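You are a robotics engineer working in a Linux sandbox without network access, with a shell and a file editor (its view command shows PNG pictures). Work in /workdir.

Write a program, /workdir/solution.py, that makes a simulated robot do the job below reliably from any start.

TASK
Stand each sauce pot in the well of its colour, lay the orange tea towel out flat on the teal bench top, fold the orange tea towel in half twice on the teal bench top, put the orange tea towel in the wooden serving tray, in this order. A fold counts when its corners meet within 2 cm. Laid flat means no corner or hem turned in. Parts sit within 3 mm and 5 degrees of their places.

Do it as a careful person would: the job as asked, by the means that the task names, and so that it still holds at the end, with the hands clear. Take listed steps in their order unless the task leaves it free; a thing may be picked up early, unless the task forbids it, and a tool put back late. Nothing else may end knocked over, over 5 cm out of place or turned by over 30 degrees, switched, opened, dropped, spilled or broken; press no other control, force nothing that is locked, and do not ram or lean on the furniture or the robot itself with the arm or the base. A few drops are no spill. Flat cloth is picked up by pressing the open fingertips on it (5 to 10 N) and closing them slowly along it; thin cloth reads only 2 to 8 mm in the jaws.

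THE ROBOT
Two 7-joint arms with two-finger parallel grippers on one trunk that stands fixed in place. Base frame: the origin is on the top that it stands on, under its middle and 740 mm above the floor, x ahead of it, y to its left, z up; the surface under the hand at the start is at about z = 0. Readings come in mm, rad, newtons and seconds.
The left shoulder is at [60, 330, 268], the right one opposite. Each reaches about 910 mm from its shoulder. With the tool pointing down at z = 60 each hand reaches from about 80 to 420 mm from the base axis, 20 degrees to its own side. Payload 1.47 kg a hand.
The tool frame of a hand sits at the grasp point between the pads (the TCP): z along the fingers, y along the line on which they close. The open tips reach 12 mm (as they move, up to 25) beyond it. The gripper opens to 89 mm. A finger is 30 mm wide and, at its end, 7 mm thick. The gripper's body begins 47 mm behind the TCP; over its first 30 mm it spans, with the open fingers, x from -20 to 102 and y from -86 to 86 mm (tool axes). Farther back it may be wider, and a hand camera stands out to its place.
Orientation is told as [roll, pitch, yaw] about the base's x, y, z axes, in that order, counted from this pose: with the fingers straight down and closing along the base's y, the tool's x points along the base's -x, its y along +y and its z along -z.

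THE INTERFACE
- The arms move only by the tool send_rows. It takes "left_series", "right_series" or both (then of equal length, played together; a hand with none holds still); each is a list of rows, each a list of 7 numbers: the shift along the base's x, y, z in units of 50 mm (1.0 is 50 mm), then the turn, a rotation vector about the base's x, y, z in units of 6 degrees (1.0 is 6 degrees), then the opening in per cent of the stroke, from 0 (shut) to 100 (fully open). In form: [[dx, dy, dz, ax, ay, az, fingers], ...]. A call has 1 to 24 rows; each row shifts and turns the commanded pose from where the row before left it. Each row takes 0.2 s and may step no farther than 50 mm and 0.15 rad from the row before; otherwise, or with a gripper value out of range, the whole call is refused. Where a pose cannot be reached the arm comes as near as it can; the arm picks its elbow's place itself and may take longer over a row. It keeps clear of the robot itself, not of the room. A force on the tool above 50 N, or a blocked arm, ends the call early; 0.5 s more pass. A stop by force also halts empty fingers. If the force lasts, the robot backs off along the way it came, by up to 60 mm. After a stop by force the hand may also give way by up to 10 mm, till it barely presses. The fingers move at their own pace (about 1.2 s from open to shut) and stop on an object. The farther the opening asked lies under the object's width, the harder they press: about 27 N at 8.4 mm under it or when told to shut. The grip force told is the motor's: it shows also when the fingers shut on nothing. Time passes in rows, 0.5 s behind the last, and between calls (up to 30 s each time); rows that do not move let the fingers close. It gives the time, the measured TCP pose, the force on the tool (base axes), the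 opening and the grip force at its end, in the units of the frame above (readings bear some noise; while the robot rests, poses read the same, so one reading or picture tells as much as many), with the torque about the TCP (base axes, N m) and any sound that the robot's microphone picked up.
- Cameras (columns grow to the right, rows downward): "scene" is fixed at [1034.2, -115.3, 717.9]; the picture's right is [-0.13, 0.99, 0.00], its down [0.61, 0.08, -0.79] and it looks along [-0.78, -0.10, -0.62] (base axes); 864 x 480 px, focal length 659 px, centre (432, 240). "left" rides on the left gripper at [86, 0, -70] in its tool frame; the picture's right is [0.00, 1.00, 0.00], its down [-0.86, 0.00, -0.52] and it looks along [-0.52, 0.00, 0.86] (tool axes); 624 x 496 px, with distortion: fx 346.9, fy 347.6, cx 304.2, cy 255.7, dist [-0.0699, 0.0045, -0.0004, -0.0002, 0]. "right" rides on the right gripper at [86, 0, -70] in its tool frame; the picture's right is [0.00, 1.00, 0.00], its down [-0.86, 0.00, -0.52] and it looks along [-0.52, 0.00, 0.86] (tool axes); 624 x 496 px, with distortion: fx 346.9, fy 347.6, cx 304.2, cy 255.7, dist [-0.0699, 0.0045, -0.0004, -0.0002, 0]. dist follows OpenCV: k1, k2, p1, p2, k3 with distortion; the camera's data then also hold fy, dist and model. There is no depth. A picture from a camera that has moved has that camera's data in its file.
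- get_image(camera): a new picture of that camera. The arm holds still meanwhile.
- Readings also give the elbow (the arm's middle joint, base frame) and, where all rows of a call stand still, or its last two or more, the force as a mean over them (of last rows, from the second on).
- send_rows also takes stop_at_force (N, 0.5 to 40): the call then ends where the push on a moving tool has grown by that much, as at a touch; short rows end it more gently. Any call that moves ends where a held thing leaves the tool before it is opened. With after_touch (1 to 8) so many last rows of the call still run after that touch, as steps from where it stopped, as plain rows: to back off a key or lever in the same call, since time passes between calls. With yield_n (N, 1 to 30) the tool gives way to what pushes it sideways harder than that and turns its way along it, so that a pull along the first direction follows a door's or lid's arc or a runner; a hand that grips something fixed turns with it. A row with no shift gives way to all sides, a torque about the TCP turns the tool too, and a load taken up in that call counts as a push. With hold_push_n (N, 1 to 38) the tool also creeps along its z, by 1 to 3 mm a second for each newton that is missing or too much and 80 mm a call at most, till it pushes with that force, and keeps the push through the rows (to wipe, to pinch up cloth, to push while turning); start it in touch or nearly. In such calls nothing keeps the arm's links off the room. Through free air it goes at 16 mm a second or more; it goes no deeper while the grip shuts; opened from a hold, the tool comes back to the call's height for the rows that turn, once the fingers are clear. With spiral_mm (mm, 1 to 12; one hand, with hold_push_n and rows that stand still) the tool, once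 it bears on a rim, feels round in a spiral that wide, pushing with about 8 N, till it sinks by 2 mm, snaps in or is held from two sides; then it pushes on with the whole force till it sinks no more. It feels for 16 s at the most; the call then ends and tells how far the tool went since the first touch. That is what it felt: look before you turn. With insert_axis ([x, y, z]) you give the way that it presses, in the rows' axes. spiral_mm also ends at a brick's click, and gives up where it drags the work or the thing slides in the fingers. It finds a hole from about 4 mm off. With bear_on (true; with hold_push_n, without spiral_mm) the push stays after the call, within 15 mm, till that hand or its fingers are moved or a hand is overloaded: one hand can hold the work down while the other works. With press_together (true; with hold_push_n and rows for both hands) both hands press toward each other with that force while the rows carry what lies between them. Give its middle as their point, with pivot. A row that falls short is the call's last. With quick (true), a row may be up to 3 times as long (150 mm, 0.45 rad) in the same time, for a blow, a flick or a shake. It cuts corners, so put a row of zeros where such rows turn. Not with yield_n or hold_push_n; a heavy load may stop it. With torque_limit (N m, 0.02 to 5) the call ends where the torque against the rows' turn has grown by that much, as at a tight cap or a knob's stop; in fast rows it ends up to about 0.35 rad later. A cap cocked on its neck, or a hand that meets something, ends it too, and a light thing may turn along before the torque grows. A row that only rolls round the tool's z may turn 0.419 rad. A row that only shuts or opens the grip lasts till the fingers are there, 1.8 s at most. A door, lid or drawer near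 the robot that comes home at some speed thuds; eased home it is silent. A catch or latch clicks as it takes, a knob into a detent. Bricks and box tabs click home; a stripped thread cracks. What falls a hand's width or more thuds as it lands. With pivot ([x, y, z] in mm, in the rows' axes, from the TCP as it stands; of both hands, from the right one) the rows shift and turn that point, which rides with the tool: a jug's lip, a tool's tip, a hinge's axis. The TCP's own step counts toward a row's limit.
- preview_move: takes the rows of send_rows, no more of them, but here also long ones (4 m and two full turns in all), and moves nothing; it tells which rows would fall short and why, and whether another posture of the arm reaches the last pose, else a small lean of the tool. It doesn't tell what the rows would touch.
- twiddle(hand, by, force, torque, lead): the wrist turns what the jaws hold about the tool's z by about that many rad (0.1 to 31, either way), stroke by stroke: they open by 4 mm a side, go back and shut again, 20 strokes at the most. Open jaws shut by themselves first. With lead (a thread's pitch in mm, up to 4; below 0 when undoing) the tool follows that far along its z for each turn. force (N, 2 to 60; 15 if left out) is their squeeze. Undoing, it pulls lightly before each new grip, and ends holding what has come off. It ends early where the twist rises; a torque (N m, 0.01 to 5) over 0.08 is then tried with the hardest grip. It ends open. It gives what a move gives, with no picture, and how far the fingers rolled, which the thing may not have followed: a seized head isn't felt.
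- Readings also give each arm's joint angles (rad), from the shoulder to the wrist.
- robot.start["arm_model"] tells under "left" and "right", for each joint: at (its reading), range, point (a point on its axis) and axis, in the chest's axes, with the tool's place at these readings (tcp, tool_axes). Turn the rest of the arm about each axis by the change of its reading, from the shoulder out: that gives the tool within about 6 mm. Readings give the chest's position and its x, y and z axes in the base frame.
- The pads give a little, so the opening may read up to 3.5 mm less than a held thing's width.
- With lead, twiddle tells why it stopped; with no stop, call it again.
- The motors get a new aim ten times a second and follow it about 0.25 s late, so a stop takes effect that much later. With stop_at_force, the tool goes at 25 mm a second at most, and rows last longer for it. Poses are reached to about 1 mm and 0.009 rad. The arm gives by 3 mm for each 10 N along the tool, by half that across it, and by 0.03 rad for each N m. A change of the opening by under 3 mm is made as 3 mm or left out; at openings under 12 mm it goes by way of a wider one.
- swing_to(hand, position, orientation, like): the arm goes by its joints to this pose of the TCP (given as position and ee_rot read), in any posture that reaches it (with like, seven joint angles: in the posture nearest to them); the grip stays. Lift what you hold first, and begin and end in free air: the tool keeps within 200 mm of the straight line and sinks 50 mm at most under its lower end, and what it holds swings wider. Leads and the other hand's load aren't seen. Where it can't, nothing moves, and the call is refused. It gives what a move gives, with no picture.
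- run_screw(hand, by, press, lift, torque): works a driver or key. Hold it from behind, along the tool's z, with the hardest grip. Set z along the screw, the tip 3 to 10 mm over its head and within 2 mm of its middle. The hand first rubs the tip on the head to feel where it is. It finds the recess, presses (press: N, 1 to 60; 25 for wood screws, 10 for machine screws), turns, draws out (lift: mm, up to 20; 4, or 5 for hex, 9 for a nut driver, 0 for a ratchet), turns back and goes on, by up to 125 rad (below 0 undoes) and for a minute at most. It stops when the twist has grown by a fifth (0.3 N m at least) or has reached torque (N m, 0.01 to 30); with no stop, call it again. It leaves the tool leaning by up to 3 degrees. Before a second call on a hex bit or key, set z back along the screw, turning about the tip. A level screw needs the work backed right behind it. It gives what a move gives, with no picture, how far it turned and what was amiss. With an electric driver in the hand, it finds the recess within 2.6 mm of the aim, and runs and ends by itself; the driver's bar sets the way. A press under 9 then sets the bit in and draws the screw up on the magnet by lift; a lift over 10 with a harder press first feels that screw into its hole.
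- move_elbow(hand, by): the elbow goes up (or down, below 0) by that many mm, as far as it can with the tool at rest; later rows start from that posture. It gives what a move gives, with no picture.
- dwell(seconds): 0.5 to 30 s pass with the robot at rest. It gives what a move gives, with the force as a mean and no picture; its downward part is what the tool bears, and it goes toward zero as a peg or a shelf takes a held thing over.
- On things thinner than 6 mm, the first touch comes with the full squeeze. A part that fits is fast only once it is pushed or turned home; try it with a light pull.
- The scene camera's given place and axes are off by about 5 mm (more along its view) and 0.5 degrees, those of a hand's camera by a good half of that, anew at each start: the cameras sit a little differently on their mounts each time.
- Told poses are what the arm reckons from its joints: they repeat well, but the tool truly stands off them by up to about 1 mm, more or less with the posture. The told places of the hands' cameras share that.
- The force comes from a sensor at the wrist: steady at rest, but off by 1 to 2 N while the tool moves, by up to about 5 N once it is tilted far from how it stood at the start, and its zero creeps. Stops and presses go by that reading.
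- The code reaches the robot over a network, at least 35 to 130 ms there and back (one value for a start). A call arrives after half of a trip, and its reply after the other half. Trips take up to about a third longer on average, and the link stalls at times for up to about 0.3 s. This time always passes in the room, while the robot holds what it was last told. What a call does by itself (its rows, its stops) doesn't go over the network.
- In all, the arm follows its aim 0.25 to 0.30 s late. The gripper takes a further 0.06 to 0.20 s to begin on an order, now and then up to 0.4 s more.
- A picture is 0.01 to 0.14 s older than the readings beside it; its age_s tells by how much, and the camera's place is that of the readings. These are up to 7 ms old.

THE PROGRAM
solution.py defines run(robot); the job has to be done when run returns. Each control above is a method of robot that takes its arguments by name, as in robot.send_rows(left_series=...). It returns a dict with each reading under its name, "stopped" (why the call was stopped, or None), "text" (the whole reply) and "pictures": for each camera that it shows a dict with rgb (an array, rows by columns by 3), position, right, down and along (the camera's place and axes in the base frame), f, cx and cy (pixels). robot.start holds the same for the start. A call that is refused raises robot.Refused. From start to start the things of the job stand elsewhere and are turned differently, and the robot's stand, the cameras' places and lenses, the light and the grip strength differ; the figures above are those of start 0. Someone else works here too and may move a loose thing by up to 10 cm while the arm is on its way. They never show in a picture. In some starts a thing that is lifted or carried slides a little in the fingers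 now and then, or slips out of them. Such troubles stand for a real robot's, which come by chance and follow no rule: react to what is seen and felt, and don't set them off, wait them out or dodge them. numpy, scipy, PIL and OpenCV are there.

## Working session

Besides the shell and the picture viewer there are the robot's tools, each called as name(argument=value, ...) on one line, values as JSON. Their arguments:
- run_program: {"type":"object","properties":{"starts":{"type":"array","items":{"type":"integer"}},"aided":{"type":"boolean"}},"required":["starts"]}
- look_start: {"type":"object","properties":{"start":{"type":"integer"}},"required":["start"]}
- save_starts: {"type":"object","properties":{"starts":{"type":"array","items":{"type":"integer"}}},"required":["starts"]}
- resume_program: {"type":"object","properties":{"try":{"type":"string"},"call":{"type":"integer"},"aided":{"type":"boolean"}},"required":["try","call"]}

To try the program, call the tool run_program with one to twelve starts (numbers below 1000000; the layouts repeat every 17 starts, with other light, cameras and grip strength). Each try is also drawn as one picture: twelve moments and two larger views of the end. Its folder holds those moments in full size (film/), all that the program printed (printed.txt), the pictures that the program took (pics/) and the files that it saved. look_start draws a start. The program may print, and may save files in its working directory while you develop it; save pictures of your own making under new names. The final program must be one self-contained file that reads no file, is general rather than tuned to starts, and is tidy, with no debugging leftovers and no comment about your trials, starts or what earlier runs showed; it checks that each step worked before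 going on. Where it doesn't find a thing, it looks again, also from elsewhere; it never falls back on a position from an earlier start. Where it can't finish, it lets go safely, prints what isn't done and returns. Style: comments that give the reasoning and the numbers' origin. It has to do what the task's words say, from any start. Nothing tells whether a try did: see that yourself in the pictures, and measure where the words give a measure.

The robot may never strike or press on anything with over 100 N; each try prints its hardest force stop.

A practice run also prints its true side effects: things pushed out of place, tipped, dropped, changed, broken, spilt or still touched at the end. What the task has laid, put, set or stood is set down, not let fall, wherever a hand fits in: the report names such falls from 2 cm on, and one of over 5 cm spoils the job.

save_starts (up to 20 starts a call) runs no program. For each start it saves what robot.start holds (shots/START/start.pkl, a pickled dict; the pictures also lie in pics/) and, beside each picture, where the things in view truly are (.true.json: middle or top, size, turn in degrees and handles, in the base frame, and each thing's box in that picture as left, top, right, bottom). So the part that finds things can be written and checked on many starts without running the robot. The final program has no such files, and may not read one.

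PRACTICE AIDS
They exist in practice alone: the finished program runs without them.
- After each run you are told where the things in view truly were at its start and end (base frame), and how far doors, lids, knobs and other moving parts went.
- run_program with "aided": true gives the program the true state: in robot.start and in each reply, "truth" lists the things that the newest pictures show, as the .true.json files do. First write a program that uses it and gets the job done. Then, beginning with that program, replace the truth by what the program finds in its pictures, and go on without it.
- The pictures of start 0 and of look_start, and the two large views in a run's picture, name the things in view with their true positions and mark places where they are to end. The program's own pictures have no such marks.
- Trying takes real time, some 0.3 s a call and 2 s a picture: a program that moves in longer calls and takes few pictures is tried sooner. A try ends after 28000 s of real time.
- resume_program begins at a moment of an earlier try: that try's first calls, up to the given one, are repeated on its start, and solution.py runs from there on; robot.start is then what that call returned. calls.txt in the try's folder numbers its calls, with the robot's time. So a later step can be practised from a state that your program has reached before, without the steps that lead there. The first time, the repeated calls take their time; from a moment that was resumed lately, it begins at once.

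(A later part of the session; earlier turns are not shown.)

```bash
cd /workdir/dev && sed -n 600,900p p4_towel.py
```

```text
        self.shares.append(seen.share)
        stalled = len(self.shares) > 2 and seen.share < min(0.9, self.shares[-3] + 0.04)
        if seen.share < 0.72 or lacking[1] > 70 or lacking[2:].max() > 45 or stalled:
            return False
        sides = [(seen.frame[k], seen.frame[(k + 1) % 4]) for k in range(4)]
        nearest = min(range(4), key=lambda k: depth_in(self.bench, np.mean(sides[k], axis=0)))
        remedies = [(self.drag_out, *sides[nearest - 2], overhang(seen), 0.0, 70.0, 320.0)] if overhang(seen) else []
        for flaw, pair in ((1, (0, 2)), (0, (1, 3))):
            # First by a true hem; of two, by the one that led the lay and has the pleat behind it.
            pair = sorted(pair, key=lambda k: (seen.hem_share(*sides[k], STRIPE_IN[1 - flaw]) < 0.5,
                                               -sum(self.lays[-1:]) * (sides[k][0] + sides[k][1])[0]))
            remedies += [(self.drag_out, *sides[k], lacking[flaw]) for k in pair * (1 + flaw) if lacking[flaw]]
        for k in np.nonzero(lacking[2:])[0]:
            # A large flap is mostly tucked under, and unrolls in a drag straight away from it.
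            drag = (self.drag_out, *sides[2 if k < 2 else 0], lacking[2 + k])
            remedies += [(*drag, 0.7 if k % 2 else -0.7)] * int(lacking[2 + k] > 10) + [(self.stroke_corner, k), drag]
        tried = list(self.tidied)
        for remedy, *details in remedies:
            # A side or a corner is known again by the direction in which it lies.
            place = np.mean(details[:2], axis=0) if remedy == self.drag_out else seen.frame[details[0]]
            name = int(np.round(heading((place - seen.box[0]) / (SHORT, LONG)) / 45)) % 8
            if name in tried:
                tried.remove(name)
                continue
            self.tidied.append(name)
            if remedy(seen, *details):
                return True
        return False

    def flatten(self, seen):
        """One step toward a flat towel. Where lays from a hem lead nowhere, it starts afresh."""
        trailed, self.trailed = self.trailed, False
        hems, lacking = self.long_hems(seen), flaws(seen)
        self.diagonal = 1 if seen.share > 0.76 else self.diagonal
        if self.lays[-1:] == [1] and -1 in hems:
            way, lay = -1, self.lay_inward
        elif self.tidy(seen) or not lacking.any():
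            return
        elif not hems or len(self.lays) >= (6 if seen.share > 0.7 else 3):
            LOG("FLATTEN", "trailed" if trailed else "heap", self.now["time"])
            self.start_afresh(seen, -self.side * trailed)
            return
        elif 1 in hems and not lacking[:2].any() and 0 < lacking.max() <= 12:
            # A corner's tip that stroking did not mend is kinked under; on the other face it is on top.
            way, lay = 1, self.turn_over
        else:
            way = max(hems, key=lambda w: hems[w][0])
            lay = self.lay_outward if way > 0 else self.lay_inward
        LOG("FLATTEN", "hem", self.now["time"])
        if lay == self.turn_over: LOG("  turnover")
        if self.pinch(hems[way][1], seen):
            lay()
        else:
            self.lays.append(way)


# ------------------------------------------------- folding and putting it away

# For taking an end of the strip. Its two layers hold a finger so far off the bench, by the
# roll at which both fingers share a push; the outer one comes down so far beside them.
EDGE_PUSH, EDGE_GAP, TWO_LAYERS, BESIDE = 18.0, 54.0, 1.5, 5.0

# The grip leaves that end curled up. Each stroke that unrolls it starts so far behind the end
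# and beside its middle, with the stroking fingertip so much higher than the pinning one.
STROKES = ((107.0, 0.0, 3.5), (140.0, 54.0, 0.7), (92.0, 54.0, 0.7))

# The folded towel's lowest hems lie so far from the outside of its crease. They are slid so far
# over the bench's front edge and taken there; the crease then hangs so far under the fingertips.
OVERHANG, HANG = 30.0, 182.0
SLIDE_GAP = 76.0

# The fingertips' run from the tray's middle, and their height over its floor, that lay it there.
LANDING = ((-103, HANG + 50), (-103, HANG + 2), (-80, HANG - 12), (-12, 108), (41, 50), (69, 20))


# A step starts from the towel folded so often, seen from that distance with its rim at that height.
Step = namedtuple("Step", "do folds distance z")
AIMS = ("laid flat", "folded once", "folded twice", "in the tray")


class TowelJob(Flatten):
    """Folds the flat towel and puts it in the tray."""

    def __init__(self, robot):
        super().__init__(robot)
        self.open_end = AHEAD      # the direction from the second crease to the hems
        self.length = LONG / 2     # and how far apart they are
        self.winding = 1.0         # 1 if the long hems lie to the left of that direction, else -1
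        self.refolds = 0
        self.stage = 0             # how many of the AIMS have been seen to be reached

    def open_corner(self, seen):
        """The folded towel's corner where the cloth's four corners lie, and the directions
        of its long and its short side from there."""
        out = seen.axis(self.open_end)
        axes = np.array([out, self.winding * left_of(out)])
        return seen.box[0] + seen.box[2] @ axes / 2, -axes

    def top_lag(self, seen):
        """How far the top layer's corner stays behind that one along these sides, told by
        its stripes, and how well they fit."""
        corner, axes = self.open_corner(seen)
        fit, top, _ = seen.weave(corner + (10, 5) @ axes, *axes, range(-6, 7, 3), 16, ((13, 100), (9, 50)))
        return axes @ (top - corner), fit

    def is_folded(self, seen, times, in_tray=False):
        """Whether the outline is that of the towel folded so many times. Where two corners miss
        each other by 20 mm, a side grows by half of that, or an end by all of it."""
        if times == 0:
            # Cloth that shows in its full size is on the bench; a margin to the edge is worth one try.
            return not flaws(seen).any() and (not overhang(seen) or bool(self.tidied))
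        size, hanging = np.array([LONG / times, SHORT / 2]), times == 2 and not in_tray and overhang(seen) > 0
        # Against wood, the pale stripes on the creases do not show; nor do hems past the bench's edge.
        hidden = np.array((22.0, 10.0) if in_tray else (OVERHANG + 15, 0.0) if hanging else (0.0, 0.0))
        worst = max(*(size - hidden - seen.spans.min(axis=1)), *seen.cuts)
        if np.any(seen.spans.max(axis=1) > size + (14, 12)) or worst > 20:
            return False
        if times == 1:
            return True
        (lag, fit), face = self.top_lag(seen), seen.face()
        worst = max(worst, 0.0 if hanging else np.linalg.norm(lag.clip(0)))
        LOG("  packet", size - hidden - seen.spans.min(axis=1), lag, seen.cuts.max(), face, fit)
        # The top corner lies 6 to 13 mm above the lowest, which leaves 15 of the 20 mm. Sliding and
        # carrying shift no layer, so the looks after them, which are less clear, allow more.
        limit = 20 if self.stage == 3 else 17 if self.refolds > 1 else 14
        return worst < limit and (face > 0.77 or face > 0.7 and fit > 0.7)

    def strip_paths(self, place, half):
        """Ways for the two hands, `half` either side of their middle, to lay the hanging towel as a strip
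        round that place, the best first. It hangs 135 mm. Lowered past the bench's edge and drawn
        back over it, no corner can land tucked under."""
        crease = place[0] - 67
        shapes = [[(self.front + out, 185), (self.front + out, 85), (self.front - 60, 70), (crease, 7)] for out in (50, 32)]
        for shape in shapes + [[(crease + 170, 185), (crease + 150, 125), (crease, 7)]]:
            swept = Grid((crease, place[1] - LONG / 2), (shape[0][0], place[1] + LONG / 2 + 1), 20.0).xy.reshape(-1, 2)
            paths = {h: [(at((x, place[1]) + sign * half * self.side, z), self.yaw) for x, z in shape]
                     for h, sign in ((self.aid, -1), (self.lead, 1))}
            if self.room_at(at(swept, 5)) > 15 and all(self.tips_at(h, *point) for h in paths for point in paths[h]):
                yield paths

    def strip_place(self):
        """Where the strip is easiest to lay and to fold again, also if it lands 15 mm off."""
        def cost(place):
            paths = next(self.strip_paths(place, LONG / 2 - 18), None)
            if paths is None or depth_in(self.bench, rectangle(place, 0, np.array([SHORT / 2, LONG]))).min() < 20:
                return np.inf
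            ends = [(place + off - LONG / 2 * self.side, place + off + LONG / 2 * self.side) for off in (0, -15 * (AHEAD + self.side))]
            folds = [min((plan[0] for plan in self.fold_plans(*pair)), default=100) for pair in ends]
            leans = [np.linalg.norm(self.tips_at(h, *path[-1]).lean) for h, path in paths.items()]
            return sum(folds) + sum(leans) / 5 + dist(place, self.middle) / 30 + 8 * (len(paths[self.lead]) < 4)

        places = self.middle + Grid((-20, -60), (81, 61), 20.0).xy[:, ::2].reshape(-1, 2)
        best = min(places, key=cost)
        LOG("  strip", best, cost(best), self.now["time"])
        return best

    def fold_lengthwise(self, seen):
        """Pinched at both ends of its middle line and lifted, the two halves hang side by
        side, and they stay so when the towel is laid down with a drag."""
        middle, _, size = seen.box
        along, poses, place = seen.axis(self.side), {}, self.strip_place()
        for hand, sign in ((self.aid, -1), (self.lead, 1)):
            rim = seen.points[(seen.points - middle) @ along * sign > size[0] / 2 - 60]
            across = (rim - middle) @ left_of(along)
            spot = middle + sign * (size[0] / 2 - 18) * along + (across.min() + across.max()) / 2 * left_of(along)
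            poses[hand] = self.pinch_pose(hand, spot, heading(-along))
        if not (self.pinch(poses, seen) and self.lift(HANDS, 185.0, 25.0)):
            return False
        self.last_seen = place
        for paths in self.strip_paths(place, dist(*(self.tips(h)[:2] for h in HANDS)) / 2):
            poses = self.tip_poses(paths)
            if poses and self.reaches(poses):
                LOG("  comb", [p for p, _ in paths[self.lead]])
                if not (self.haul({h: path[:1] for h, path in paths.items()}, 25.0)
                        and self.haul({h: path[1:] for h, path in paths.items()}, 18.0)):
                    return False
                self.release(HANDS, -45 * AHEAD, 32.0)
                return True
        return False

    def edge_pose(self, hand, edge, inward, turn, drop=TWO_LAYERS, gap=EDGE_GAP):
        """The hand astride the middle of an end, its outer finger beside the cloth and
        lower than the inner one by the cloth's thickness."""
        spot = edge + (gap / 2 - BESIDE) * inward
        pose = self.pinch_pose(hand, spot, heading(inward) + turn, gap)
        return pose and dipped(pose, at(spot, 8 + drop), gap, -inward, edge_dip(gap, drop))

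    def pinch_edge(self, hand, inward, drop=TWO_LAYERS):
        """The hand slides as it closes, so that the inner finger pins both layers while the
        outer one sweeps them up. The lower layer slips away unless both fingers press hard,
        and they share the push only within half a millimetre of roll. So the hand closes in
        steps, and each time the torque tells how to roll for a little more on the inner one."""
        here, gap, wide = self.pose(hand), self.gap[hand], self.gap[hand]
        self.send({hand: [row(here, here, gap)] * 2})
        free = self.wrench(hand)

        def stance():
            return dipped(here, at((wide - gap) / 2 * inward, 0), gap, -inward, edge_dip(gap, drop))

        last = stance()
        stopped = self.send({hand: [row(last, last, gap)] * 7}, hold_push_n=EDGE_PUSH)
        trace = []
        for attempt in range(20):
            force, torque = self.wrench(hand) - free
            moment = 1000 * torque[:2] @ left_of(inward) + tip_length(gap) * force[:2] @ inward
            excess = np.clip(moment / max(force[2], 3.0) / (gap / 2 + 3.5), -1.3, 1.3) + 0.15
            trace.append('%.0f/%.2f:%.2f(%.0f)' % (self.opening(hand), drop, excess, force[2]))
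            if stopped or gap < 16:
                break
            drop = max(0.0, drop - 0.35 * excess)
            gap -= 5.0 * (gap < wide or abs(excess) < 0.4 or attempt > 6)
            self.gap[hand], rows, last = gap, [row(last, stance(), gap)], stance()
            stopped = self.send({hand: rows + [row(last, last, gap)] * 3}, hold_push_n=EDGE_PUSH)
        LOG("  balance", " ".join(trace))
        return self.close_on([hand], -inward, [(-gap / 2, 0.0, edge_dip(gap, drop), 3)], push=EDGE_PUSH)

    def fold_plans(self, edge, far):
        """The ways to take the strip's end from `edge` over to `far` on a flat arc: the cost, the
        hand, its pose at the start and its way points. The held part stands up in the fingers,
        so they stop that much short, and 6 mm more for the cloth that the crease takes."""
        way, held = unit(far - edge), EDGE_GAP - BESIDE
        start, end = edge + held * way, far - (held + 6) * way
        radius = dist(start, end) / 2
        arc = [at(start + radius * (1 - x) * way, 10 + 0.75 * radius * z) for x, z in direction(np.arange(20.0, 181.0, 20.0))]
        for hand, turn in itertools.product(HANDS, (90, -90)):
            take = self.edge_pose(hand, edge, way, turn)
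            poses = [take and self.tips_at(hand, p, take.yaw, drift=10.0) for p in arc + [at(far + 15 * way, 10)]]
            if all(p and self.clearance(p, 44.0) > 8 for p in poses):
                strain = np.mean([np.linalg.norm(p.lean) + abs(self.twist(hand, p)) / 20 for p in poses])
                yield strain + np.linalg.norm(take.lean), hand, take, poses[:-1]

    def end_now(self, hand, end, way):
        """Where the strip's other end lies after the grip, which draws it back by up to 15 mm."""
        view, grid = self.look(hand), Grid((-35, -40), (15, 40), 1.0).xy
        teal = view.sample(view.mask["teal"], at(end + grid @ [way, left_of(way)], 2.0))
        clear = (teal[:3].max(axis=0) < 0.5) & (teal[-5:].min(axis=0) > 0.5)
        LOG("  far", "#%d" % self.pics, clear.sum(), 15 - np.median(teal[:, clear].sum(axis=0)) if clear.any() else 0, TRUE(self, "towel"))
        return end + (15 - np.median(teal[:, clear].sum(axis=0)) if clear.sum() > 20 else -6) * way

    def fold_across(self, seen):
        """Takes one end of the strip over to the other, and strokes it out there: in the middle,
        and near the corners. A grip takes both layers alike only where the lower one sticks out,
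        and the first fold tends to leave it so at the aid's end."""
        plans = [(cost + 25 * (way @ self.side < 0), way, *plan) for way in (seen.axis(self.side), seen.axis(-self.side))
                 for cost, *plan in self.fold_plans(seen.end(-way), seen.end(way))]
        if not plans:
            return False
        _, way, hand, take, poses = min(plans, key=lambda plan: plan[0])
        edge, far, held = seen.end(-way), seen.end(way), EDGE_GAP - BESIDE
        LOG("FOLD", (_, hand), edge, far, self.now["time"])
        self.stand_off(other(hand))
        if not (self.come_down({hand: take}, EDGE_GAP, seen) and self.pinch_edge(hand, way)) or self.move({hand: poses[:3]}, 25.0):
            return False
        LOG("  lifted", self.opening(hand))
        # Two layers that are neatly doubled read 4 to 5 mm, a bunch over 10. That is put back.
        if not 1.2 < self.opening(hand) < 7.5:
            self.move({hand: poses[1::-1] + [take.to(at(edge + held * way, 9 + tip_length(0.0)))]}, 25.0)
            self.release([hand], -60 * way)
            return False
        if self.move({hand: poses[3:6]}, 25.0):
            return False
        shift = self.end_now(hand, far, way) - far
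        if self.move({hand: [pose.moved(at(shift, 0)) for pose in poses[6:]]}, 25.0):
            return False
        DEBUG_LOOK(self, hand)
        far, self.winding = far + shift, np.sign(left_of(way) @ AHEAD)
        self.last_seen, self.open_end, self.length = far - LONG / 4 * way, way, LONG / 2
        self.release([hand])
        for back, aside, drop in STROKES:
            self.unroll({hand: far - back * way + aside * self.winding * left_of(way)}, way, take.yaw, drop)
            DEBUG_LOOK(self, hand)
        return True

    def packet(self, seen):
        """The folded towel's middle and the heading of its open end, as one vector."""
        out = self.open_end = seen.axis(self.open_end)
        if depth_in(self.bench, seen.end(out)) > 15:   # else its hems may be out of sight
            self.length = dist(seen.end(out), seen.end(-out))
        return np.r_[seen.end(-out) + self.length / 2 * out, heading(out)]

    def landings(self, hand, turn):
        """The ways in which this hand can lay the hanging towel in the tray, each with a cost.
        A hand that leans along the hems lets the towel hang askew, so that counts threefold."""
        for end, flip in itertools.product((0, 180), (0, 180)):
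            way = direction(self.tray.yaw + end)
            poses = [self.tips_at(hand, at(self.tray.middle + run * way, FLOOR_Z + z), heading(way) + turn + flip, drift=10.0)
                     for run, z in LANDING]
            if not all(poses):
                continue
            cost = np.mean([3 * abs(p.lean[0]) + abs(p.lean[1]) + abs(self.twist(hand, p)) / 30 for p in poses])
            for dip in range(40, -21, -10):   # leaning back over the towel bends its hems least
                last = dipped(poses[-1], at(self.tray.middle + LANDING[-1][0] * way, FLOOR_Z + LANDING[-1][1] - 4), 0.0, way, dip)
                if self.in_reach(hand, last) and self.room_in_tray(last, 8.0) > 5:
                    yield cost + flip - dip / 4, way, poses[:-1] + [last]
                    break

    def slide_track(self, start, goal):
        """Places of the folded towel from start to goal, 10 mm or 4 degrees apart, that keep it
        off the tray and on the bench; else None. It goes over the edge square and last of all."""
        def margins(place):
            frame = rectangle(place[:2], place[2], np.array([LONG, SHORT]) / 2)
```

```bash
cd /workdir && python3 dev/sm.py 077; (OMP_NUM_THREADS=1 M=a timeout 200 python3 dev/mock.py 3 2>&1 | tail -5) & (OMP_NUM_THREADS=1 M=b FLAT=1 timeout 200 python3 dev/mock.py 7 2>&1 | tail -5); wait; grep -c Traceback /tmp/mocka/log.txt /tmp/mockb/log.txt; tail -5 /tmp/mocka/log.txt /tmp/mockb/log.txt | cut -c1-200
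```

```text
84 (16) area[354,-356]|.21H+(.47)K-<35,35/45>|.69L+|.73L-<35,35/45>|.90d|.92d|.96d
   S1@499
   S2@546 (3 7) F lift11.6
   S2@594 F lift3.2|.26H|.33T+(.42)|.49L-<35,0/45>|.78d|.86d|.93d|.93d|.93?d|.94L+|.78L-<35,35/45>|.92d|.95d|.96d|.96d
   S1@1084
   S2@1134 (11 2) F lift5.1~ GIVEUP time 1214
85 (0) area[384,-403]|.17H|.28T+(.48)K-<15,35/45>|.76L+|.77L|.72d|.88d|.97?d
   S1@642
   S2@685 (7 7) F lift4.8
   S3@760 (17) C C C h5.1 land (18) END 860 {31 [[216,-30,7],[220,-16,18],[2 871
86 (1) area[358,-260]|.21H+(.54)K-<35,35/45>|.86d|.92d|.95d|.95d
   S1@388
   S2@430 (6 9) F lift4.4
   S3@503 (21) C C h5.2 land (20)|.23H+(.48)K-<35,35/45>|.39H+(.44)K-<35,35/45>|.68H+(.48)K-<35,35/45>|.85d|.94?d|.91?d|.88L-<35,35/45>|.87d GIVEUP time 1177
87 (2) area[369,-364]|.23H+(.52)K-<25,35/45>|.88d|.88d|.90L+|.71L-<25,35/45>|.80d|.83d|.96d
   S1@567
   S2@610 (2 6) F lift6.8|.25H|.32T~+(.52)K-<25,35/45>|.56H+(.48)K-<25,35/45>|.88d|.92d|.97d
   S1@1037
   S2@1078 (2 3) F lift12.1
   S2@1124 F lift3.2 GIVEUP time 1188
88 (3) area[365,-367]|.25H+(.53)K-<25,35/45>|.91d|.93d|.94d|.95d
   S1@438
   S2@486 (6 12) F lift4.5|.26H+(.47)K-<25,35/45>|.74H+(.50)|.53H|.24H+(.46)K-<25,35/45>|.41H+(.51)K-<25,35/45>|.38H+(.36)|.38H+(.31) GIVEUP time 1203
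90 (5) area[328,-242]|.27H+(.47)K-<35,35/45>|.40H+(.30)K-<35,35/45>|.35H+(.51)K-<35,35/45>|.39H+(.41)K-<35,35/45>|.38H+(.41)K-<35,35/45>|.41H+(.44)K-<35,35/45>|.34H+(.35)K-<35,35/45>|.34H+(.48)K-<35,35/45>|.40H+(.49)K-<35,35/45> GIVEUP time 1278
91 (6) area[358,-352]|.23H|.24T+(.49)K-<35,35/45>|.88d|.92d
   S1@431
   S2@475 (6 10) F lift4
   S3@549 (22) C C h5.6 land (22) END 642 {28 [[201,105,7],[206,124,16],[2 649
93 (8) ZZZZ!area[369,-381]|.26H+(.48)K-<25,35/45>|.79L-<25,35/45>|.70L+|.60L-<25,35/45>|.86d|.88d|.89L+|.70L-<25,35/45>|.84d|.91d|.92d|.96c
   S1@816
   S2@857 (8 13) F lift5.5
   S3@934 (15) C C C h4 land (13) END 1040 {23 [[155,173,12],[156,174,8],[ 1046
94 (9) area[365,-256]|.22H+(.52)K-<35,35/45>|.89d|.96d
   S1@293
   S2@329 (4 4) F lift4.5
   S3@404 (24) C C C h5.1 land (24) END 506 {29 [[271,515,13],[280,509,8],[2 513
96 (11) area[372,-208]|.19H|.29T+(.51)K-<35,0/45>|.86?d|.93???d|.93d|.94c|.95c|.95d|.95?L+|.78L-<35,0/45>|.92d|.96d|.99c|1.00d|1.00c|1.00Lo-|.99c
   S1@752
   S2@794 (2 15) F lift3.1~
   S3@874 (29) C C h3.6 land (394)~|.22H+(.45)K-<35,35/45>|.90d|.88d GIVEUP time 1164
97 (12) area[325,-256]|.26H+(.42)|.46H|.30T+(.47)K-<35,35/45>|.65L+|.75L~|.73d|.89d|.96d|.95c|.96Lo-~|.84?d|.83d|.84L+|.73L-<35,35/45>|.88????d|.93?c|.93?H+(.52)K-<35,35/45>|.87????d|.94c|.94Lo-~|.82d|.82d|.83L+|.77L-<35,35/45>|.86?d GIVEUP time 1171
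98 (13) area[306,-319]|.25H+(.34)K-<35,35/45>|.71L+|.69L-<35,0/45>|.93d
   S1@446
   S2@485 (3 5) F lift10.8
   S2@528 F lift3.6|.26H|.27T|.25T|.23T+(.51)K-<35,35/45>|.82d|.82d|.90d|.93?d|.96c
   S1@926
   S2@972 (5 18) F lift11.1
   S2@1015 F lift3.6
   S3@1076 (27) C C C h5.7 land GIVEUP time 1163
3 t=1061 826 swings 12 rear -147 6; GIVEUP time; done 1061 111;  [1.1, 2.1, 3.1, 1.3]
ik 635 right [ 329. -541.   33.] [ 322. -537.   21.]
7 t=1027 822 swings 16 rear -159 5; GIVEUP time; done 1027 119;  [1.1, 1.8, 1.2, 1.8]
/tmp/mocka/log.txt:0
/tmp/mockb/log.txt:0
tail: option used in invalid context -- 5
```

View /workdir/v/a.png

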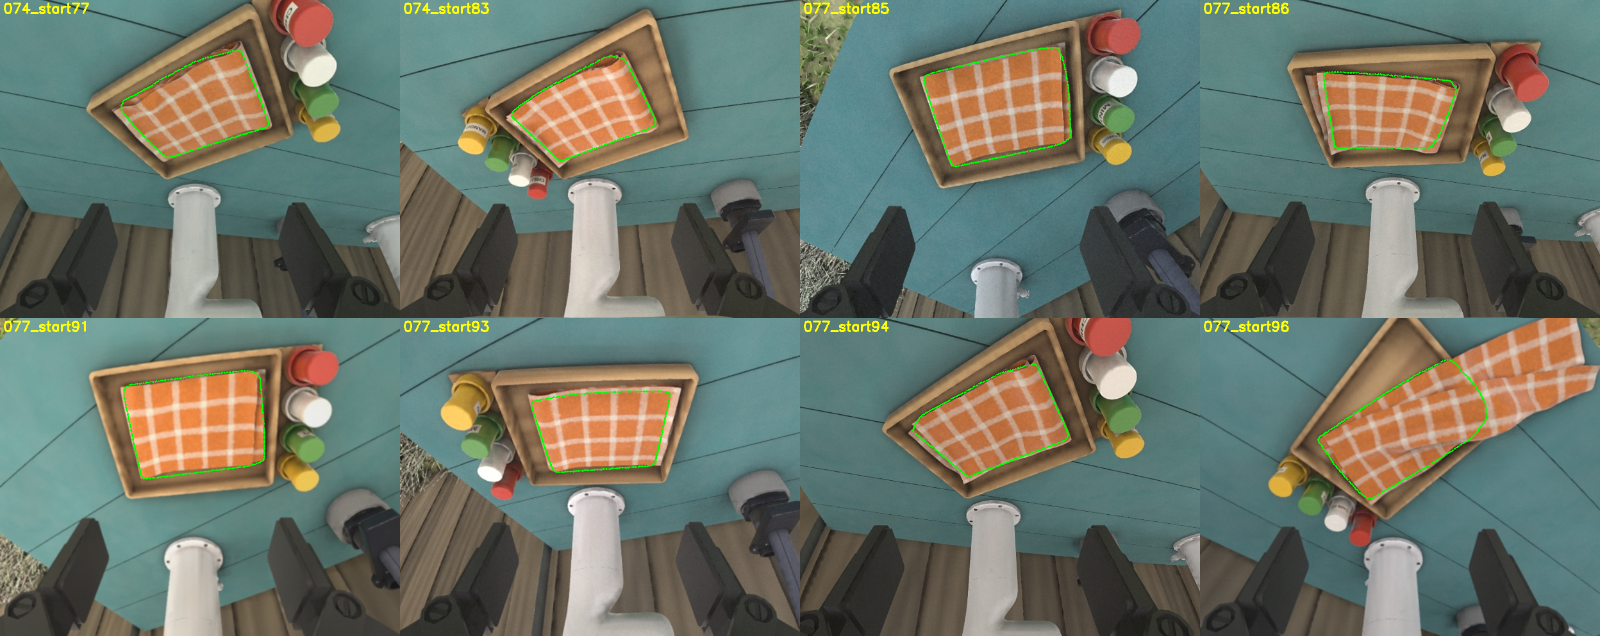

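run_program(starts=[104,105,106,107,109,112,113,114,115,116,117,118], aided=true)

```text
start 104: the program ran to its end; ended at 682 s after 422 calls; force stops 0; side effects: none; picture: runs/081_start104/film.png
truly, at the start (base frame, mm): wooden serving tray middle [335.0, 169.0, 16.0], turned -131.0 degrees; chilli sauce pot middle [10.0, -235.0, 30.0], turned -164.0 degrees; garlic sauce pot middle [175.0, -246.0, 30.0], turned 37.0 degrees; mint sauce pot middle [38.0, -81.0, 30.0], turned -168.0 degrees; mango sauce pot middle [275.0, -89.0, 30.0], turned 121.0 degrees; orange tea towel middle [449.0, -344.0, 28.0], its own corners [[487.0, -450.0, 6.0], [397.0, -357.0, 1.0], [527.0, -293.0, 8.0], [471.0, -416.0, 34.0]], 17% lying open; teal bench top top [200.0, 0.0, 0.0], turned 90.0 degrees; serving tray top [311.0, 189.0, 6.0], turned -131.0 degrees
truly, at the end (base frame, mm): wooden serving tray middle [335.0, 169.0, 16.0], turned -131.0 degrees; chilli sauce pot middle [477.0, 143.0, 36.0], turned -99.0 degrees; garlic sauce pot middle [446.0, 106.0, 36.0], turned 144.0 degrees; mint sauce pot middle [413.0, 69.0, 36.0], turned -163.0 degrees; mango sauce pot middle [382.0, 31.0, 36.0], turned 141.0 degrees; orange tea towel middle [304.0, 190.0, 10.0], its own corners [[185.0, 203.0, 8.0], [196.0, 213.0, 20.0], [198.0, 199.0, 19.0], [190.0, 201.0, 7.0]], 27% lying open; teal bench top top [200.0, 0.0, 0.0], turned 90.0 degrees; serving tray top [311.0, 189.0, 6.0], turned -131.0 degrees

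start 105: the program ran to its end; ended at 635 s after 387 calls; force stops 0; side effects: none; picture: runs/081_start105/film.png
truly, at the start (base frame, mm): wooden serving tray middle [296.0, 346.0, 16.0], turned -173.0 degrees; chilli sauce pot middle [114.0, -611.0, 30.0], turned -29.0 degrees; garlic sauce pot middle [187.0, -378.0, 30.0], turned -73.0 degrees; mint sauce pot middle [166.0, -239.0, 30.0], turned 95.0 degrees; mango sauce pot middle [197.0, -84.0, 30.0], turned -78.0 degrees; orange tea towel middle [377.0, -481.0, 22.0], its own corners [[418.0, -584.0, 15.0], [346.0, -497.0, 1.0], [434.0, -456.0, 19.0], [328.0, -570.0, 38.0]], 25% lying open; teal bench top top [200.0, -100.0, 0.0], turned 90.0 degrees; serving tray top [293.0, 377.0, 6.0], turned -173.0 degrees
truly, at the end (base frame, mm): wooden serving tray middle [297.0, 346.0, 16.0], turned -173.0 degrees; chilli sauce pot middle [385.0, 232.0, 36.0], turned 90.0 degrees; garlic sauce pot middle [337.0, 225.0, 36.0], turned 49.0 degrees; mint sauce pot middle [288.0, 219.0, 36.0], turned 140.0 degrees; mango sauce pot middle [241.0, 214.0, 36.0], turned -57.0 degrees; orange tea towel middle [284.0, 385.0, 10.0], its own corners [[222.0, 482.0, 21.0], [217.0, 473.0, 13.0], [219.0, 473.0, 15.0], [219.0, 478.0, 7.0]], 28% lying open; teal bench top top [200.0, -100.0, 0.0], turned 90.0 degrees; serving tray top [293.0, 377.0, 6.0], turned -173.0 degrees

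start 106: the program ran to its end; ended at 724 s after 449 calls; force stops 0; side effects: none; picture: runs/081_start106/film.png
truly, at the start (base frame, mm): wooden serving tray middle [328.0, 26.0, 16.0], turned -29.0 degrees; chilli sauce pot middle [254.0, -401.0, 30.0], turned 113.0 degrees; garlic sauce pot middle [193.0, -552.0, 30.0], turned 173.0 degrees; mint sauce pot middle [58.0, -199.0, 30.0], turned -154.0 degrees; mango sauce pot middle [130.0, -652.0, 30.0], turned -167.0 degrees; orange tea towel middle [409.0, -433.0, 31.0], its own corners [[481.0, -505.0, 12.0], [385.0, -460.0, 1.0], [430.0, -402.0, 3.0], [465.0, -504.0, 30.0]], 14% lying open; serving tray top [313.0, -1.0, 6.0], turned -29.0 degrees
truly, at the end (base frame, mm): wooden serving tray middle [330.0, 29.0, 16.0], turned -29.0 degrees; chilli sauce pot middle [327.0, 173.0, 36.0], turned -164.0 degrees; garlic sauce pot middle [370.0, 150.0, 36.0], turned -123.0 degrees; mint sauce pot middle [412.0, 127.0, 36.0], turned -131.0 degrees; mango sauce pot middle [455.0, 103.0, 36.0], turned -77.0 degrees; orange tea towel middle [318.0, 8.0, 10.0], its own corners [[310.0, 125.0, 10.0], [301.0, 120.0, 10.0], [303.0, 119.0, 17.0], [310.0, 124.0, 7.0]], 27% lying open; teal bench top top [200.0, -100.0, 0.0], turned 90.0 degrees; serving tray top [315.0, 2.0, 6.0], turned -29.0 degrees

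start 107: the program ran to its end; ended at 1018 s after 645 calls; force stops 0; side effects: none; picture: runs/081_start107/film.png
truly, at the start (base frame, mm): wooden serving tray middle [296.0, 358.0, 16.0], turned 176.0 degrees; chilli sauce pot middle [202.0, -255.0, 30.0], turned 144.0 degrees; garlic sauce pot middle [148.0, -28.0, 30.0], turned -109.0 degrees; mint sauce pot middle [46.0, -230.0, 30.0], turned -71.0 degrees; mango sauce pot middle [179.0, 141.0, 30.0], turned 63.0 degrees; orange tea towel middle [385.0, -144.0, 23.0], its own corners [[450.0, -245.0, 23.0], [361.0, -162.0, 1.0], [464.0, -102.0, 23.0], [346.0, -229.0, 13.0]], 26% lying open; teal bench top top [150.0, 150.0, 0.0], turned 90.0 degrees; serving tray top [298.0, 389.0, 6.0], turned 176.0 degrees
truly, at the end (base frame, mm): wooden serving tray middle [296.0, 358.0, 16.0], turned 176.0 degrees; chilli sauce pot middle [360.0, 229.0, 36.0], turned -144.0 degrees; garlic sauce pot middle [312.0, 232.0, 36.0], turned -54.0 degrees; mint sauce pot middle [263.0, 236.0, 36.0], turned -73.0 degrees; mango sauce pot middle [214.0, 239.0, 36.0], turned 62.0 degrees; orange tea towel middle [300.0, 382.0, 10.0], its own corners [[347.0, 276.0, 7.0], [361.0, 298.0, 21.0], [352.0, 284.0, 23.0], [350.0, 282.0, 21.0]], 27% lying open; teal bench top top [150.0, 150.0, 0.0], turned 90.0 degrees; serving tray top [298.0, 389.0, 6.0], turned 176.0 degrees

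start 109: the program ran to its end; ended at 644 s after 414 calls; force stops 0; side effects: none; picture: runs/081_start109/film.png
truly, at the start (base frame, mm): wooden serving tray middle [326.0, 53.0, 16.0], turned 76.0 degrees; chilli sauce pot middle [73.0, -140.0, 30.0], turned 63.0 degrees; garlic sauce pot middle [67.0, -592.0, 30.0], turned -2.0 degrees; mint sauce pot middle [238.0, -127.0, 30.0], turned 66.0 degrees; mango sauce pot middle [227.0, -293.0, 30.0], turned 114.0 degrees; orange tea towel middle [420.0, -427.0, 23.0], its own corners [[474.0, -524.0, 14.0], [390.0, -451.0, 1.0], [474.0, -384.0, 19.0], [394.0, -511.0, 32.0]], 25% lying open; teal bench top top [200.0, -100.0, 0.0], turned 90.0 degrees; serving tray top [356.0, 45.0, 6.0], turned 76.0 degrees
truly, at the end (base frame, mm): wooden serving tray middle [326.0, 53.0, 16.0], turned 76.0 degrees; chilli sauce pot middle [187.0, 14.0, 36.0], turned 77.0 degrees; garlic sauce pot middle [198.0, 60.0, 36.0], turned 152.0 degrees; mint sauce pot middle [212.0, 108.0, 36.0], turned 89.0 degrees; mango sauce pot middle [224.0, 154.0, 36.0], turned 111.0 degrees; orange tea towel middle [360.0, 46.0, 10.0], its own corners [[473.0, 79.0, 10.0], [465.0, 80.0, 12.0], [465.0, 78.0, 15.0], [472.0, 79.0, 9.0]], 27% lying open; teal bench top top [200.0, -100.0, 0.0], turned 90.0 degrees; serving tray top [356.0, 45.0, 6.0], turned 76.0 degrees

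start 112: the program ran to its end; ended at 740 s after 445 calls; force stops 0; side effects: none; picture: runs/081_start112/film.png
truly, at the start (base frame, mm): wooden serving tray middle [291.0, 193.0, 16.0], turned -101.0 degrees; chilli sauce pot middle [262.0, -492.0, 30.0], turned 128.0 degrees; garlic sauce pot middle [182.0, -270.0, 30.0], turned 98.0 degrees; mint sauce pot middle [138.0, -538.0, 30.0], turned -80.0 degrees; mango sauce pot middle [158.0, -603.0, 30.0], turned -84.0 degrees; orange tea towel middle [426.0, -374.0, 24.0], its own corners [[474.0, -462.0, 24.0], [406.0, -396.0, 1.0], [475.0, -349.0, 36.0], [371.0, -450.0, 2.0]], 26% lying open; teal bench top top [200.0, -100.0, 0.0], turned 90.0 degrees; serving tray top [260.0, 199.0, 6.0], turned -101.0 degrees
truly, at the end (base frame, mm): wooden serving tray middle [290.0, 193.0, 16.0], turned -101.0 degrees; chilli sauce pot middle [426.0, 242.0, 36.0], turned -48.0 degrees; garlic sauce pot middle [418.0, 192.0, 36.0], turned 123.0 degrees; mint sauce pot middle [408.0, 145.0, 36.0], turned 50.0 degrees; mango sauce pot middle [399.0, 97.0, 36.0], turned 38.0 degrees; orange tea towel middle [237.0, 208.0, 13.0], its own corners [[140.0, 164.0, 32.0], [147.0, 153.0, 22.0], [145.0, 155.0, 25.0], [138.0, 165.0, 34.0]], 25% lying open; teal bench top top [200.0, -100.0, 0.0], turned 90.0 degrees; serving tray top [260.0, 199.0, 6.0], turned -101.0 degrees

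start 113: the program ran to its end; ended at 1079 s after 646 calls; force stops 0; side effects: none; picture: runs/081_start113/film.png
truly, at the start (base frame, mm): wooden serving tray middle [256.0, 500.0, 16.0], turned 86.0 degrees; chilli sauce pot middle [216.0, -24.0, 30.0], turned -127.0 degrees; garlic sauce pot middle [143.0, -2.0, 30.0], turned -38.0 degrees; mint sauce pot middle [141.0, 155.0, 30.0], turned -158.0 degrees; mango sauce pot middle [257.0, 293.0, 30.0], turned 77.0 degrees; orange tea towel middle [380.0, -130.0, 28.0], its own corners [[404.0, -228.0, 6.0], [342.0, -149.0, 1.0], [441.0, -108.0, 12.0], [377.0, -206.0, 42.0]], 17% lying open; teal bench top top [200.0, 150.0, 0.0], turned 90.0 degrees; serving tray top [286.0, 497.0, 6.0], turned 86.0 degrees
truly, at the end (base frame, mm): wooden serving tray middle [251.0, 496.0, 16.0], turned 85.0 degrees; chilli sauce pot middle [121.0, 434.0, 36.0], turned -42.0 degrees; garlic sauce pot middle [125.0, 482.0, 36.0], turned 151.0 degrees; mint sauce pot middle [129.0, 531.0, 36.0], turned 8.0 degrees; mango sauce pot middle [132.0, 579.0, 36.0], turned 48.0 degrees; orange tea towel middle [352.0, -32.0, 2.0], its own corners [[413.0, 167.0, 4.0], [411.0, -231.0, 1.0], [415.0, -229.0, 1.0], [415.0, 161.0, 13.0]], 51% lying open; teal bench top top [200.0, 150.0, 0.0], turned 90.0 degrees; serving tray top [282.0, 493.0, 6.0], turned 85.0 degrees

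start 114: the program ran to its end; ended at 824 s after 526 calls; force stops 0; side effects: none; picture: runs/081_start114/film.png
truly, at the start (base frame, mm): wooden serving tray middle [347.0, 223.0, 16.0], turned -1.0 degrees; chilli sauce pot middle [202.0, -222.0, 30.0], turned -130.0 degrees; garlic sauce pot middle [242.0, -27.0, 30.0], turned -39.0 degrees; mint sauce pot middle [108.0, 111.0, 30.0], turned -158.0 degrees; mango sauce pot middle [91.0, -188.0, 30.0], turned -128.0 degrees; orange tea towel middle [392.0, -268.0, 23.0], its own corners [[451.0, -355.0, 13.0], [366.0, -292.0, 1.0], [438.0, -226.0, 24.0], [358.0, -344.0, 1.0]], 25% lying open; teal bench top top [150.0, 100.0, 0.0], turned 90.0 degrees; serving tray top [347.0, 192.0, 6.0], turned -1.0 degrees
truly, at the end (base frame, mm): wooden serving tray middle [346.0, 223.0, 16.0], turned -1.0 degrees; chilli sauce pot middle [274.0, 349.0, 36.0], turned -39.0 degrees; garlic sauce pot middle [324.0, 349.0, 36.0], turned 29.0 degrees; mint sauce pot middle [372.0, 349.0, 36.0], turned -70.0 degrees; mango sauce pot middle [420.0, 348.0, 36.0], turned -70.0 degrees; orange tea towel middle [349.0, 188.0, 10.0], its own corners [[411.0, 91.0, 16.0], [405.0, 97.0, 25.0], [407.0, 101.0, 24.0], [408.0, 90.0, 12.0]], 26% lying open; teal bench top top [150.0, 100.0, 0.0], turned 90.0 degrees; serving tray top [346.0, 192.0, 6.0], turned -1.0 degrees

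start 115: the program ran to its end; ended at 1021 s after 649 calls; force stops 0; side effects: none; picture: runs/081_start115/film.png
truly, at the start (base frame, mm): wooden serving tray middle [167.0, 76.0, 16.0], turned 179.0 degrees; chilli sauce pot middle [100.0, -636.0, 30.0], turned -94.0 degrees; garlic sauce pot middle [234.0, -717.0, 30.0], turned 145.0 degrees; mint sauce pot middle [179.0, -446.0, 30.0], turned -157.0 degrees; mango sauce pot middle [172.0, -303.0, 30.0], turned 83.0 degrees; orange tea towel middle [373.0, -614.0, 25.0], its own corners [[446.0, -718.0, 19.0], [351.0, -634.0, 1.0], [419.0, -594.0, 19.0], [328.0, -699.0, 1.0]], 23% lying open; teal bench top top [150.0, -250.0, 0.0], turned 90.0 degrees; serving tray top [167.0, 107.0, 6.0], turned 179.0 degrees
truly, at the end (base frame, mm): wooden serving tray middle [167.0, 76.0, 16.0], turned 179.0 degrees; chilli sauce pot middle [238.0, -49.0, 36.0], turned 16.0 degrees; garlic sauce pot middle [190.0, -49.0, 36.0], turned -124.0 degrees; mint sauce pot middle [141.0, -48.0, 36.0], turned -78.0 degrees; mango sauce pot middle [93.0, -47.0, 36.0], turned 73.0 degrees; orange tea towel middle [309.0, -308.0, 3.0], its own corners [[462.0, -487.0, 5.0], [408.0, -100.0, 7.0], [197.0, -126.0, 1.0], [193.0, -504.0, 1.0]], 89% lying open; teal bench top top [150.0, -250.0, 0.0], turned 90.0 degrees; serving tray top [168.0, 107.0, 6.0], turned 179.0 degrees

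start 116: the program ran to its end; ended at 1022 s after 609 calls; force stops 0; side effects: none; picture: runs/081_start116/film.png
truly, at the start (base frame, mm): wooden serving tray middle [302.0, 86.0, 16.0], turned 26.0 degrees; chilli sauce pot middle [233.0, -545.0, 30.0], turned 144.0 degrees; garlic sauce pot middle [345.0, -194.0, 30.0], turned 59.0 degrees; mint sauce pot middle [164.0, -204.0, 30.0], turned -68.0 degrees; mango sauce pot middle [50.0, -577.0, 30.0], turned -78.0 degrees; orange tea towel middle [402.0, -409.0, 29.0], its own corners [[407.0, -517.0, 7.0], [357.0, -402.0, 1.0], [450.0, -405.0, 11.0], [381.0, -490.0, 38.0]], 16% lying open; teal bench top top [200.0, -100.0, 0.0], turned 90.0 degrees; serving tray top [316.0, 59.0, 6.0], turned 26.0 degrees
truly, at the end (base frame, mm): wooden serving tray middle [303.0, 93.0, 16.0], turned 24.0 degrees; chilli sauce pot middle [185.0, 177.0, 36.0], turned -62.0 degrees; garlic sauce pot middle [231.0, 196.0, 36.0], turned 95.0 degrees; mint sauce pot middle [275.0, 217.0, 36.0], turned -100.0 degrees; mango sauce pot middle [320.0, 236.0, 36.0], turned 68.0 degrees; orange tea towel middle [306.0, -354.0, 3.0], its own corners [[191.0, -186.0, 16.0], [201.0, -542.0, 13.0], [446.0, -544.0, 1.0], [413.0, -152.0, 8.0]], 82% lying open; teal bench top top [200.0, -100.0, 0.0], turned 90.0 degrees; serving tray top [315.0, 64.0, 6.0], turned 24.0 degrees

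start 117: the program ran to its end; ended at 706 s after 429 calls; force stops 0; side effects: none; picture: runs/081_start117/film.png
truly, at the start (base frame, mm): wooden serving tray middle [286.0, 318.0, 16.0], turned 18.0 degrees; chilli sauce pot middle [232.0, -383.0, 30.0], turned -61.0 degrees; garlic sauce pot middle [272.0, -183.0, 30.0], turned 45.0 degrees; mint sauce pot middle [64.0, -213.0, 30.0], turned -126.0 degrees; mango sauce pot middle [322.0, -10.0, 30.0], turned -19.0 degrees; orange tea towel middle [385.0, -353.0, 28.0], its own corners [[431.0, -444.0, 4.0], [357.0, -383.0, 1.0], [444.0, -304.0, 1.0], [397.0, -433.0, 42.0]], 17% lying open; teal bench top top [200.0, 0.0, 0.0], turned 90.0 degrees; serving tray top [296.0, 288.0, 6.0], turned 18.0 degrees
truly, at the end (base frame, mm): wooden serving tray middle [286.0, 319.0, 16.0], turned 18.0 degrees; chilli sauce pot middle [178.0, 416.0, 36.0], turned 35.0 degrees; garlic sauce pot middle [223.0, 431.0, 36.0], turned 146.0 degrees; mint sauce pot middle [271.0, 445.0, 36.0], turned -54.0 degrees; mango sauce pot middle [317.0, 460.0, 36.0], turned 60.0 degrees; orange tea towel middle [290.0, 297.0, 10.0], its own corners [[203.0, 374.0, 8.0], [202.0, 363.0, 14.0], [211.0, 355.0, 29.0], [201.0, 372.0, 7.0]], 27% lying open; teal bench top top [200.0, 0.0, 0.0], turned 90.0 degrees; serving tray top [295.0, 289.0, 6.0], turned 18.0 degrees

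start 118: the program ran to its end; ended at 952 s after 591 calls; force stops 0; side effects: orange towel on the floor; picture: runs/081_start118/film.png
truly, at the start (base frame, mm): wooden serving tray middle [274.0, 191.0, 16.0], turned 177.0 degrees; chilli sauce pot middle [123.0, -487.0, 30.0], turned 26.0 degrees; garlic sauce pot middle [59.0, -225.0, 30.0], turned -41.0 degrees; mint sauce pot middle [184.0, -303.0, 30.0], turned -78.0 degrees; mango sauce pot middle [91.0, -106.0, 30.0], turned -8.0 degrees; orange tea towel middle [410.0, -367.0, 30.0], its own corners [[459.0, -458.0, 2.0], [369.0, -395.0, 1.0], [487.0, -308.0, 5.0], [442.0, -436.0, 43.0]], 16% lying open; teal bench top top [200.0, 0.0, 0.0], turned 90.0 degrees; serving tray top [276.0, 222.0, 6.0], turned 177.0 degrees
truly, at the end (base frame, mm): wooden serving tray middle [275.0, 191.0, 16.0], turned 177.0 degrees; chilli sauce pot middle [343.0, 63.0, 36.0], turned 78.0 degrees; garlic sauce pot middle [294.0, 65.0, 36.0], turned -38.0 degrees; mint sauce pot middle [245.0, 67.0, 36.0], turned -4.0 degrees; mango sauce pot middle [196.0, 70.0, 36.0], turned -7.0 degrees; serving tray top [277.0, 222.0, 6.0], turned 177.0 degrees
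Not done: the towel laid flat, the towel folded once, the towel folded twice, the towel in the tray. Last trouble: the towel was not found
```

```bash
cd /workdir && python3 dev/sm.py 081; python3 dev/f3.py 081
```

```text
104 (2) area[365,-348]|.23H+(.53)K-<35,35/45>
   S1@370
   S2@424 (7 10) F lift12
   S2@470 F lift12.9
   S2@504 F lift5.3
   S3@571 (19) C C C h6.4 land (19) END 674 {27 [[185,203,8],[196,213,20],[1 682
105 (3) area[361,-366]|.26H+(.47)K-<35,35/45>|.94d|.96d
   S1@382
   S2@434 (8 6) F lift5.9
   S3@512 (14) C C C h4.9 land (15) END 628 {27 [[222,482,21],[217,473,13],[ 635
106 (4) ~area[380,-396]|.16H|.29T+(.52)K-<15,35/45>|.76L+|.71L-<15,35/45>|.79d|.91d
   S1@499
   S2@542 (2 14) F lift6.8
   S3@618 (8) C C C h4.3 land (13) END 717 {24 [[310,125,10],[301,120,10],[ 724
107 (5) area[332,-223]|.27H+(.36)K-<35,35/45>|.44H-(.52)K+|.64L-<35,<35,35/30>|.79?d|.85???d
   S1@516
   S2@557 (7 14) F lift5.2|.25H+(.66)|.69L-<35,<35,35/30>|.85????d|.95d|.97c
   S1@799
   S2@838 (21 3) F lift4.8
   S3@914 (24) C C C h4.4 land GIVEUP time 1018
109 (7) area[369,-373]|.25H+(.47)K-<25,35/45>|.88L+|.70L-<25,35/45>|.82d|.88d
   S1@430
   S2@474 (4 6) F lift4.9
   S3@552 (12) C C h4.9 land (9) END 637 {23 [[473,79,10],[465,80,12],[46 644
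112 (10) area[362,-369]|.26H+(.48)K-<35,35/45>|.92d|.93d|.94d|.94d|.94?L-<25,35/45>|.81?d
   S1@513
   S2@564 (5 9) F lift5.5
   S3@639 (10) C C h7.6 land (19) END 732 {37 [[140,164,32],[147,153,22],[ 740
113 (11) ~area[362,-13]|.19H+(.26)|.30H+(.24)|.29H+(.20)|.24H+(.25)|.30H+(.37)K-<35,0/45>|.65L-<35,35/45>|.86d|.97c|.98c GIVEUP Traceback (most recent call last)area[362,-13]
   S1@1025 GIVEUP time 1078
114 (12) area[325,-252]|.26H+(.39)K-<35,35/45>|.50H-(.33)|.34H-(.53)K+|.70L-<35,35/45>|.86?d|.92???d
   S1@576
   S2@626 (6 3) F lift10.8
   S2@670 F lift4
   S3@735 (17) C C h6.4 land (16) END 819 {25 [[411,91,16],[405,97,25],[40 824
115 (13) area[309,-316]|.25H+(.37)K-<35,35/45>|.46H-(.46)K+|.72L-<35,35/45>|.93d|.92d|.97d|.96c|.97d
   S1@566
   S2@609 (16 7) F lift6|.25H|.36T+(.33)|.35L-<35,<35,|.69L|.70L-<35,0/45>|.76L+|.72L-<35,35/45> GIVEUP time 1021
116 (14) ~area[358,-365]|.19H+(.53)~K-<35,35/45>|.40H-(.55)K+|.76L-<35,35/45>
   S1@510
   S2@560 (3 2) F lift4|.25H|.20T|.33T+(.55)K-<35,35/45>|.72d|.75d|.79d|.79d|.82L+|.78L-<35,35/45>|.81d GIVEUP time 1022
117 (15) ~area[357,-356]|.21H+(.46)K-<35,35/45>|.70L+|.63L-<35,35/45>|.92d|.94d
   S1@484
   S2@530 (2 10) F lift6.1
   S3@605 (19) C C h4.8 land (30) END 700 {29 [[203,374,8],[202,363,14],[2 706
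118 (16)  GIVEUP Traceback (most recent call last)area[354,-352]|.20H+(.32)|.36H+(.52)K-<35,35/45>|.47H-(.30)|.31H-(.51)K+ GIVEUP Traceback (most recent call last) (384) GIVEUP Traceback (most recent call last) 952
081_start10 op 5.3  bal -0.36 before: up-low held   2 far   8 | after: L1  -7 L2   0 L3   3 top -11  d  13  x  -2  12  -1  z 13 12 topz 23 spread 19
081_start10 op 5.9  bal -0.05 before: up-low held   6 far   8 | after: L1 -17 L2  -9 L3 -19 top -21  d   2  x  -2  -6  -6  z  6  8 topz 20 spread 14
081_start10 op 6.8  bal -0.30 before: up-low held   8 far   2 | after: L1   1 L2   2 L3  -3 top  -1  d  -2  x  -1  -7  -1  z  3  8 topz 20 spread 8
081_start10 op 5.2  bal -0.26 before: up-low held  -1 far -12 | after: L1  -9 L2 -15 L3  -3 top -20  d  17  x  -3   8   0  z 14  9 topz 25 spread 19
081_start10 op 4.8  bal -0.11 before: up-low held  -3 far -12 | after: L1  -1 L2  -9 L3  -5 top -19  d  14  x  -4  -2  -8  z 14 16 topz 22 spread 24
081_start10 op 4.9  bal  0.06 before: up-low held   5 far   0 | after: L1  -7 L2  -6 L3 -11 top  -8  d  -3  x   1   2   9  z  6 10 topz 22 spread 12
081_start11 op 5.5  bal -0.15 before: up-low held   8 far   4 | after: L1  -1 L2   3 L3  -5 top  -2  d  -3  x   2  -3  -0  z  6  9 topz 20 spread 10
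081_start11 op 4    bal -0.01 before: up-low held  14 far  -1 | after: L1  -5 L2  -6 L3  -2 top  -5  d   3  x  -4   6   7  z 19 18 topz 19 spread 17
081_start11 op 6    bal -0.27 before: up-low held  -6 far  -8 | after: L1   2 L2  -2 L3   7 top -10  d  17  x  -7   1  -5  z  8  7 topz 25 spread 18
081_start11 op 4    bal -0.34 before: up-low held   0 far  -1 | after: L1  -8 L2  -9 L3   5 top   3  d   2  x  -3   1   4  z  1 13 topz 21 spread 18
081_start11 op 6.1  bal -0.19 before: up-low held   8 far   1 | after: L1   2 L2   2 L3  -3 top  -5  d   2  x   2  -4   4  z  7 18 topz 21 spread 19
```

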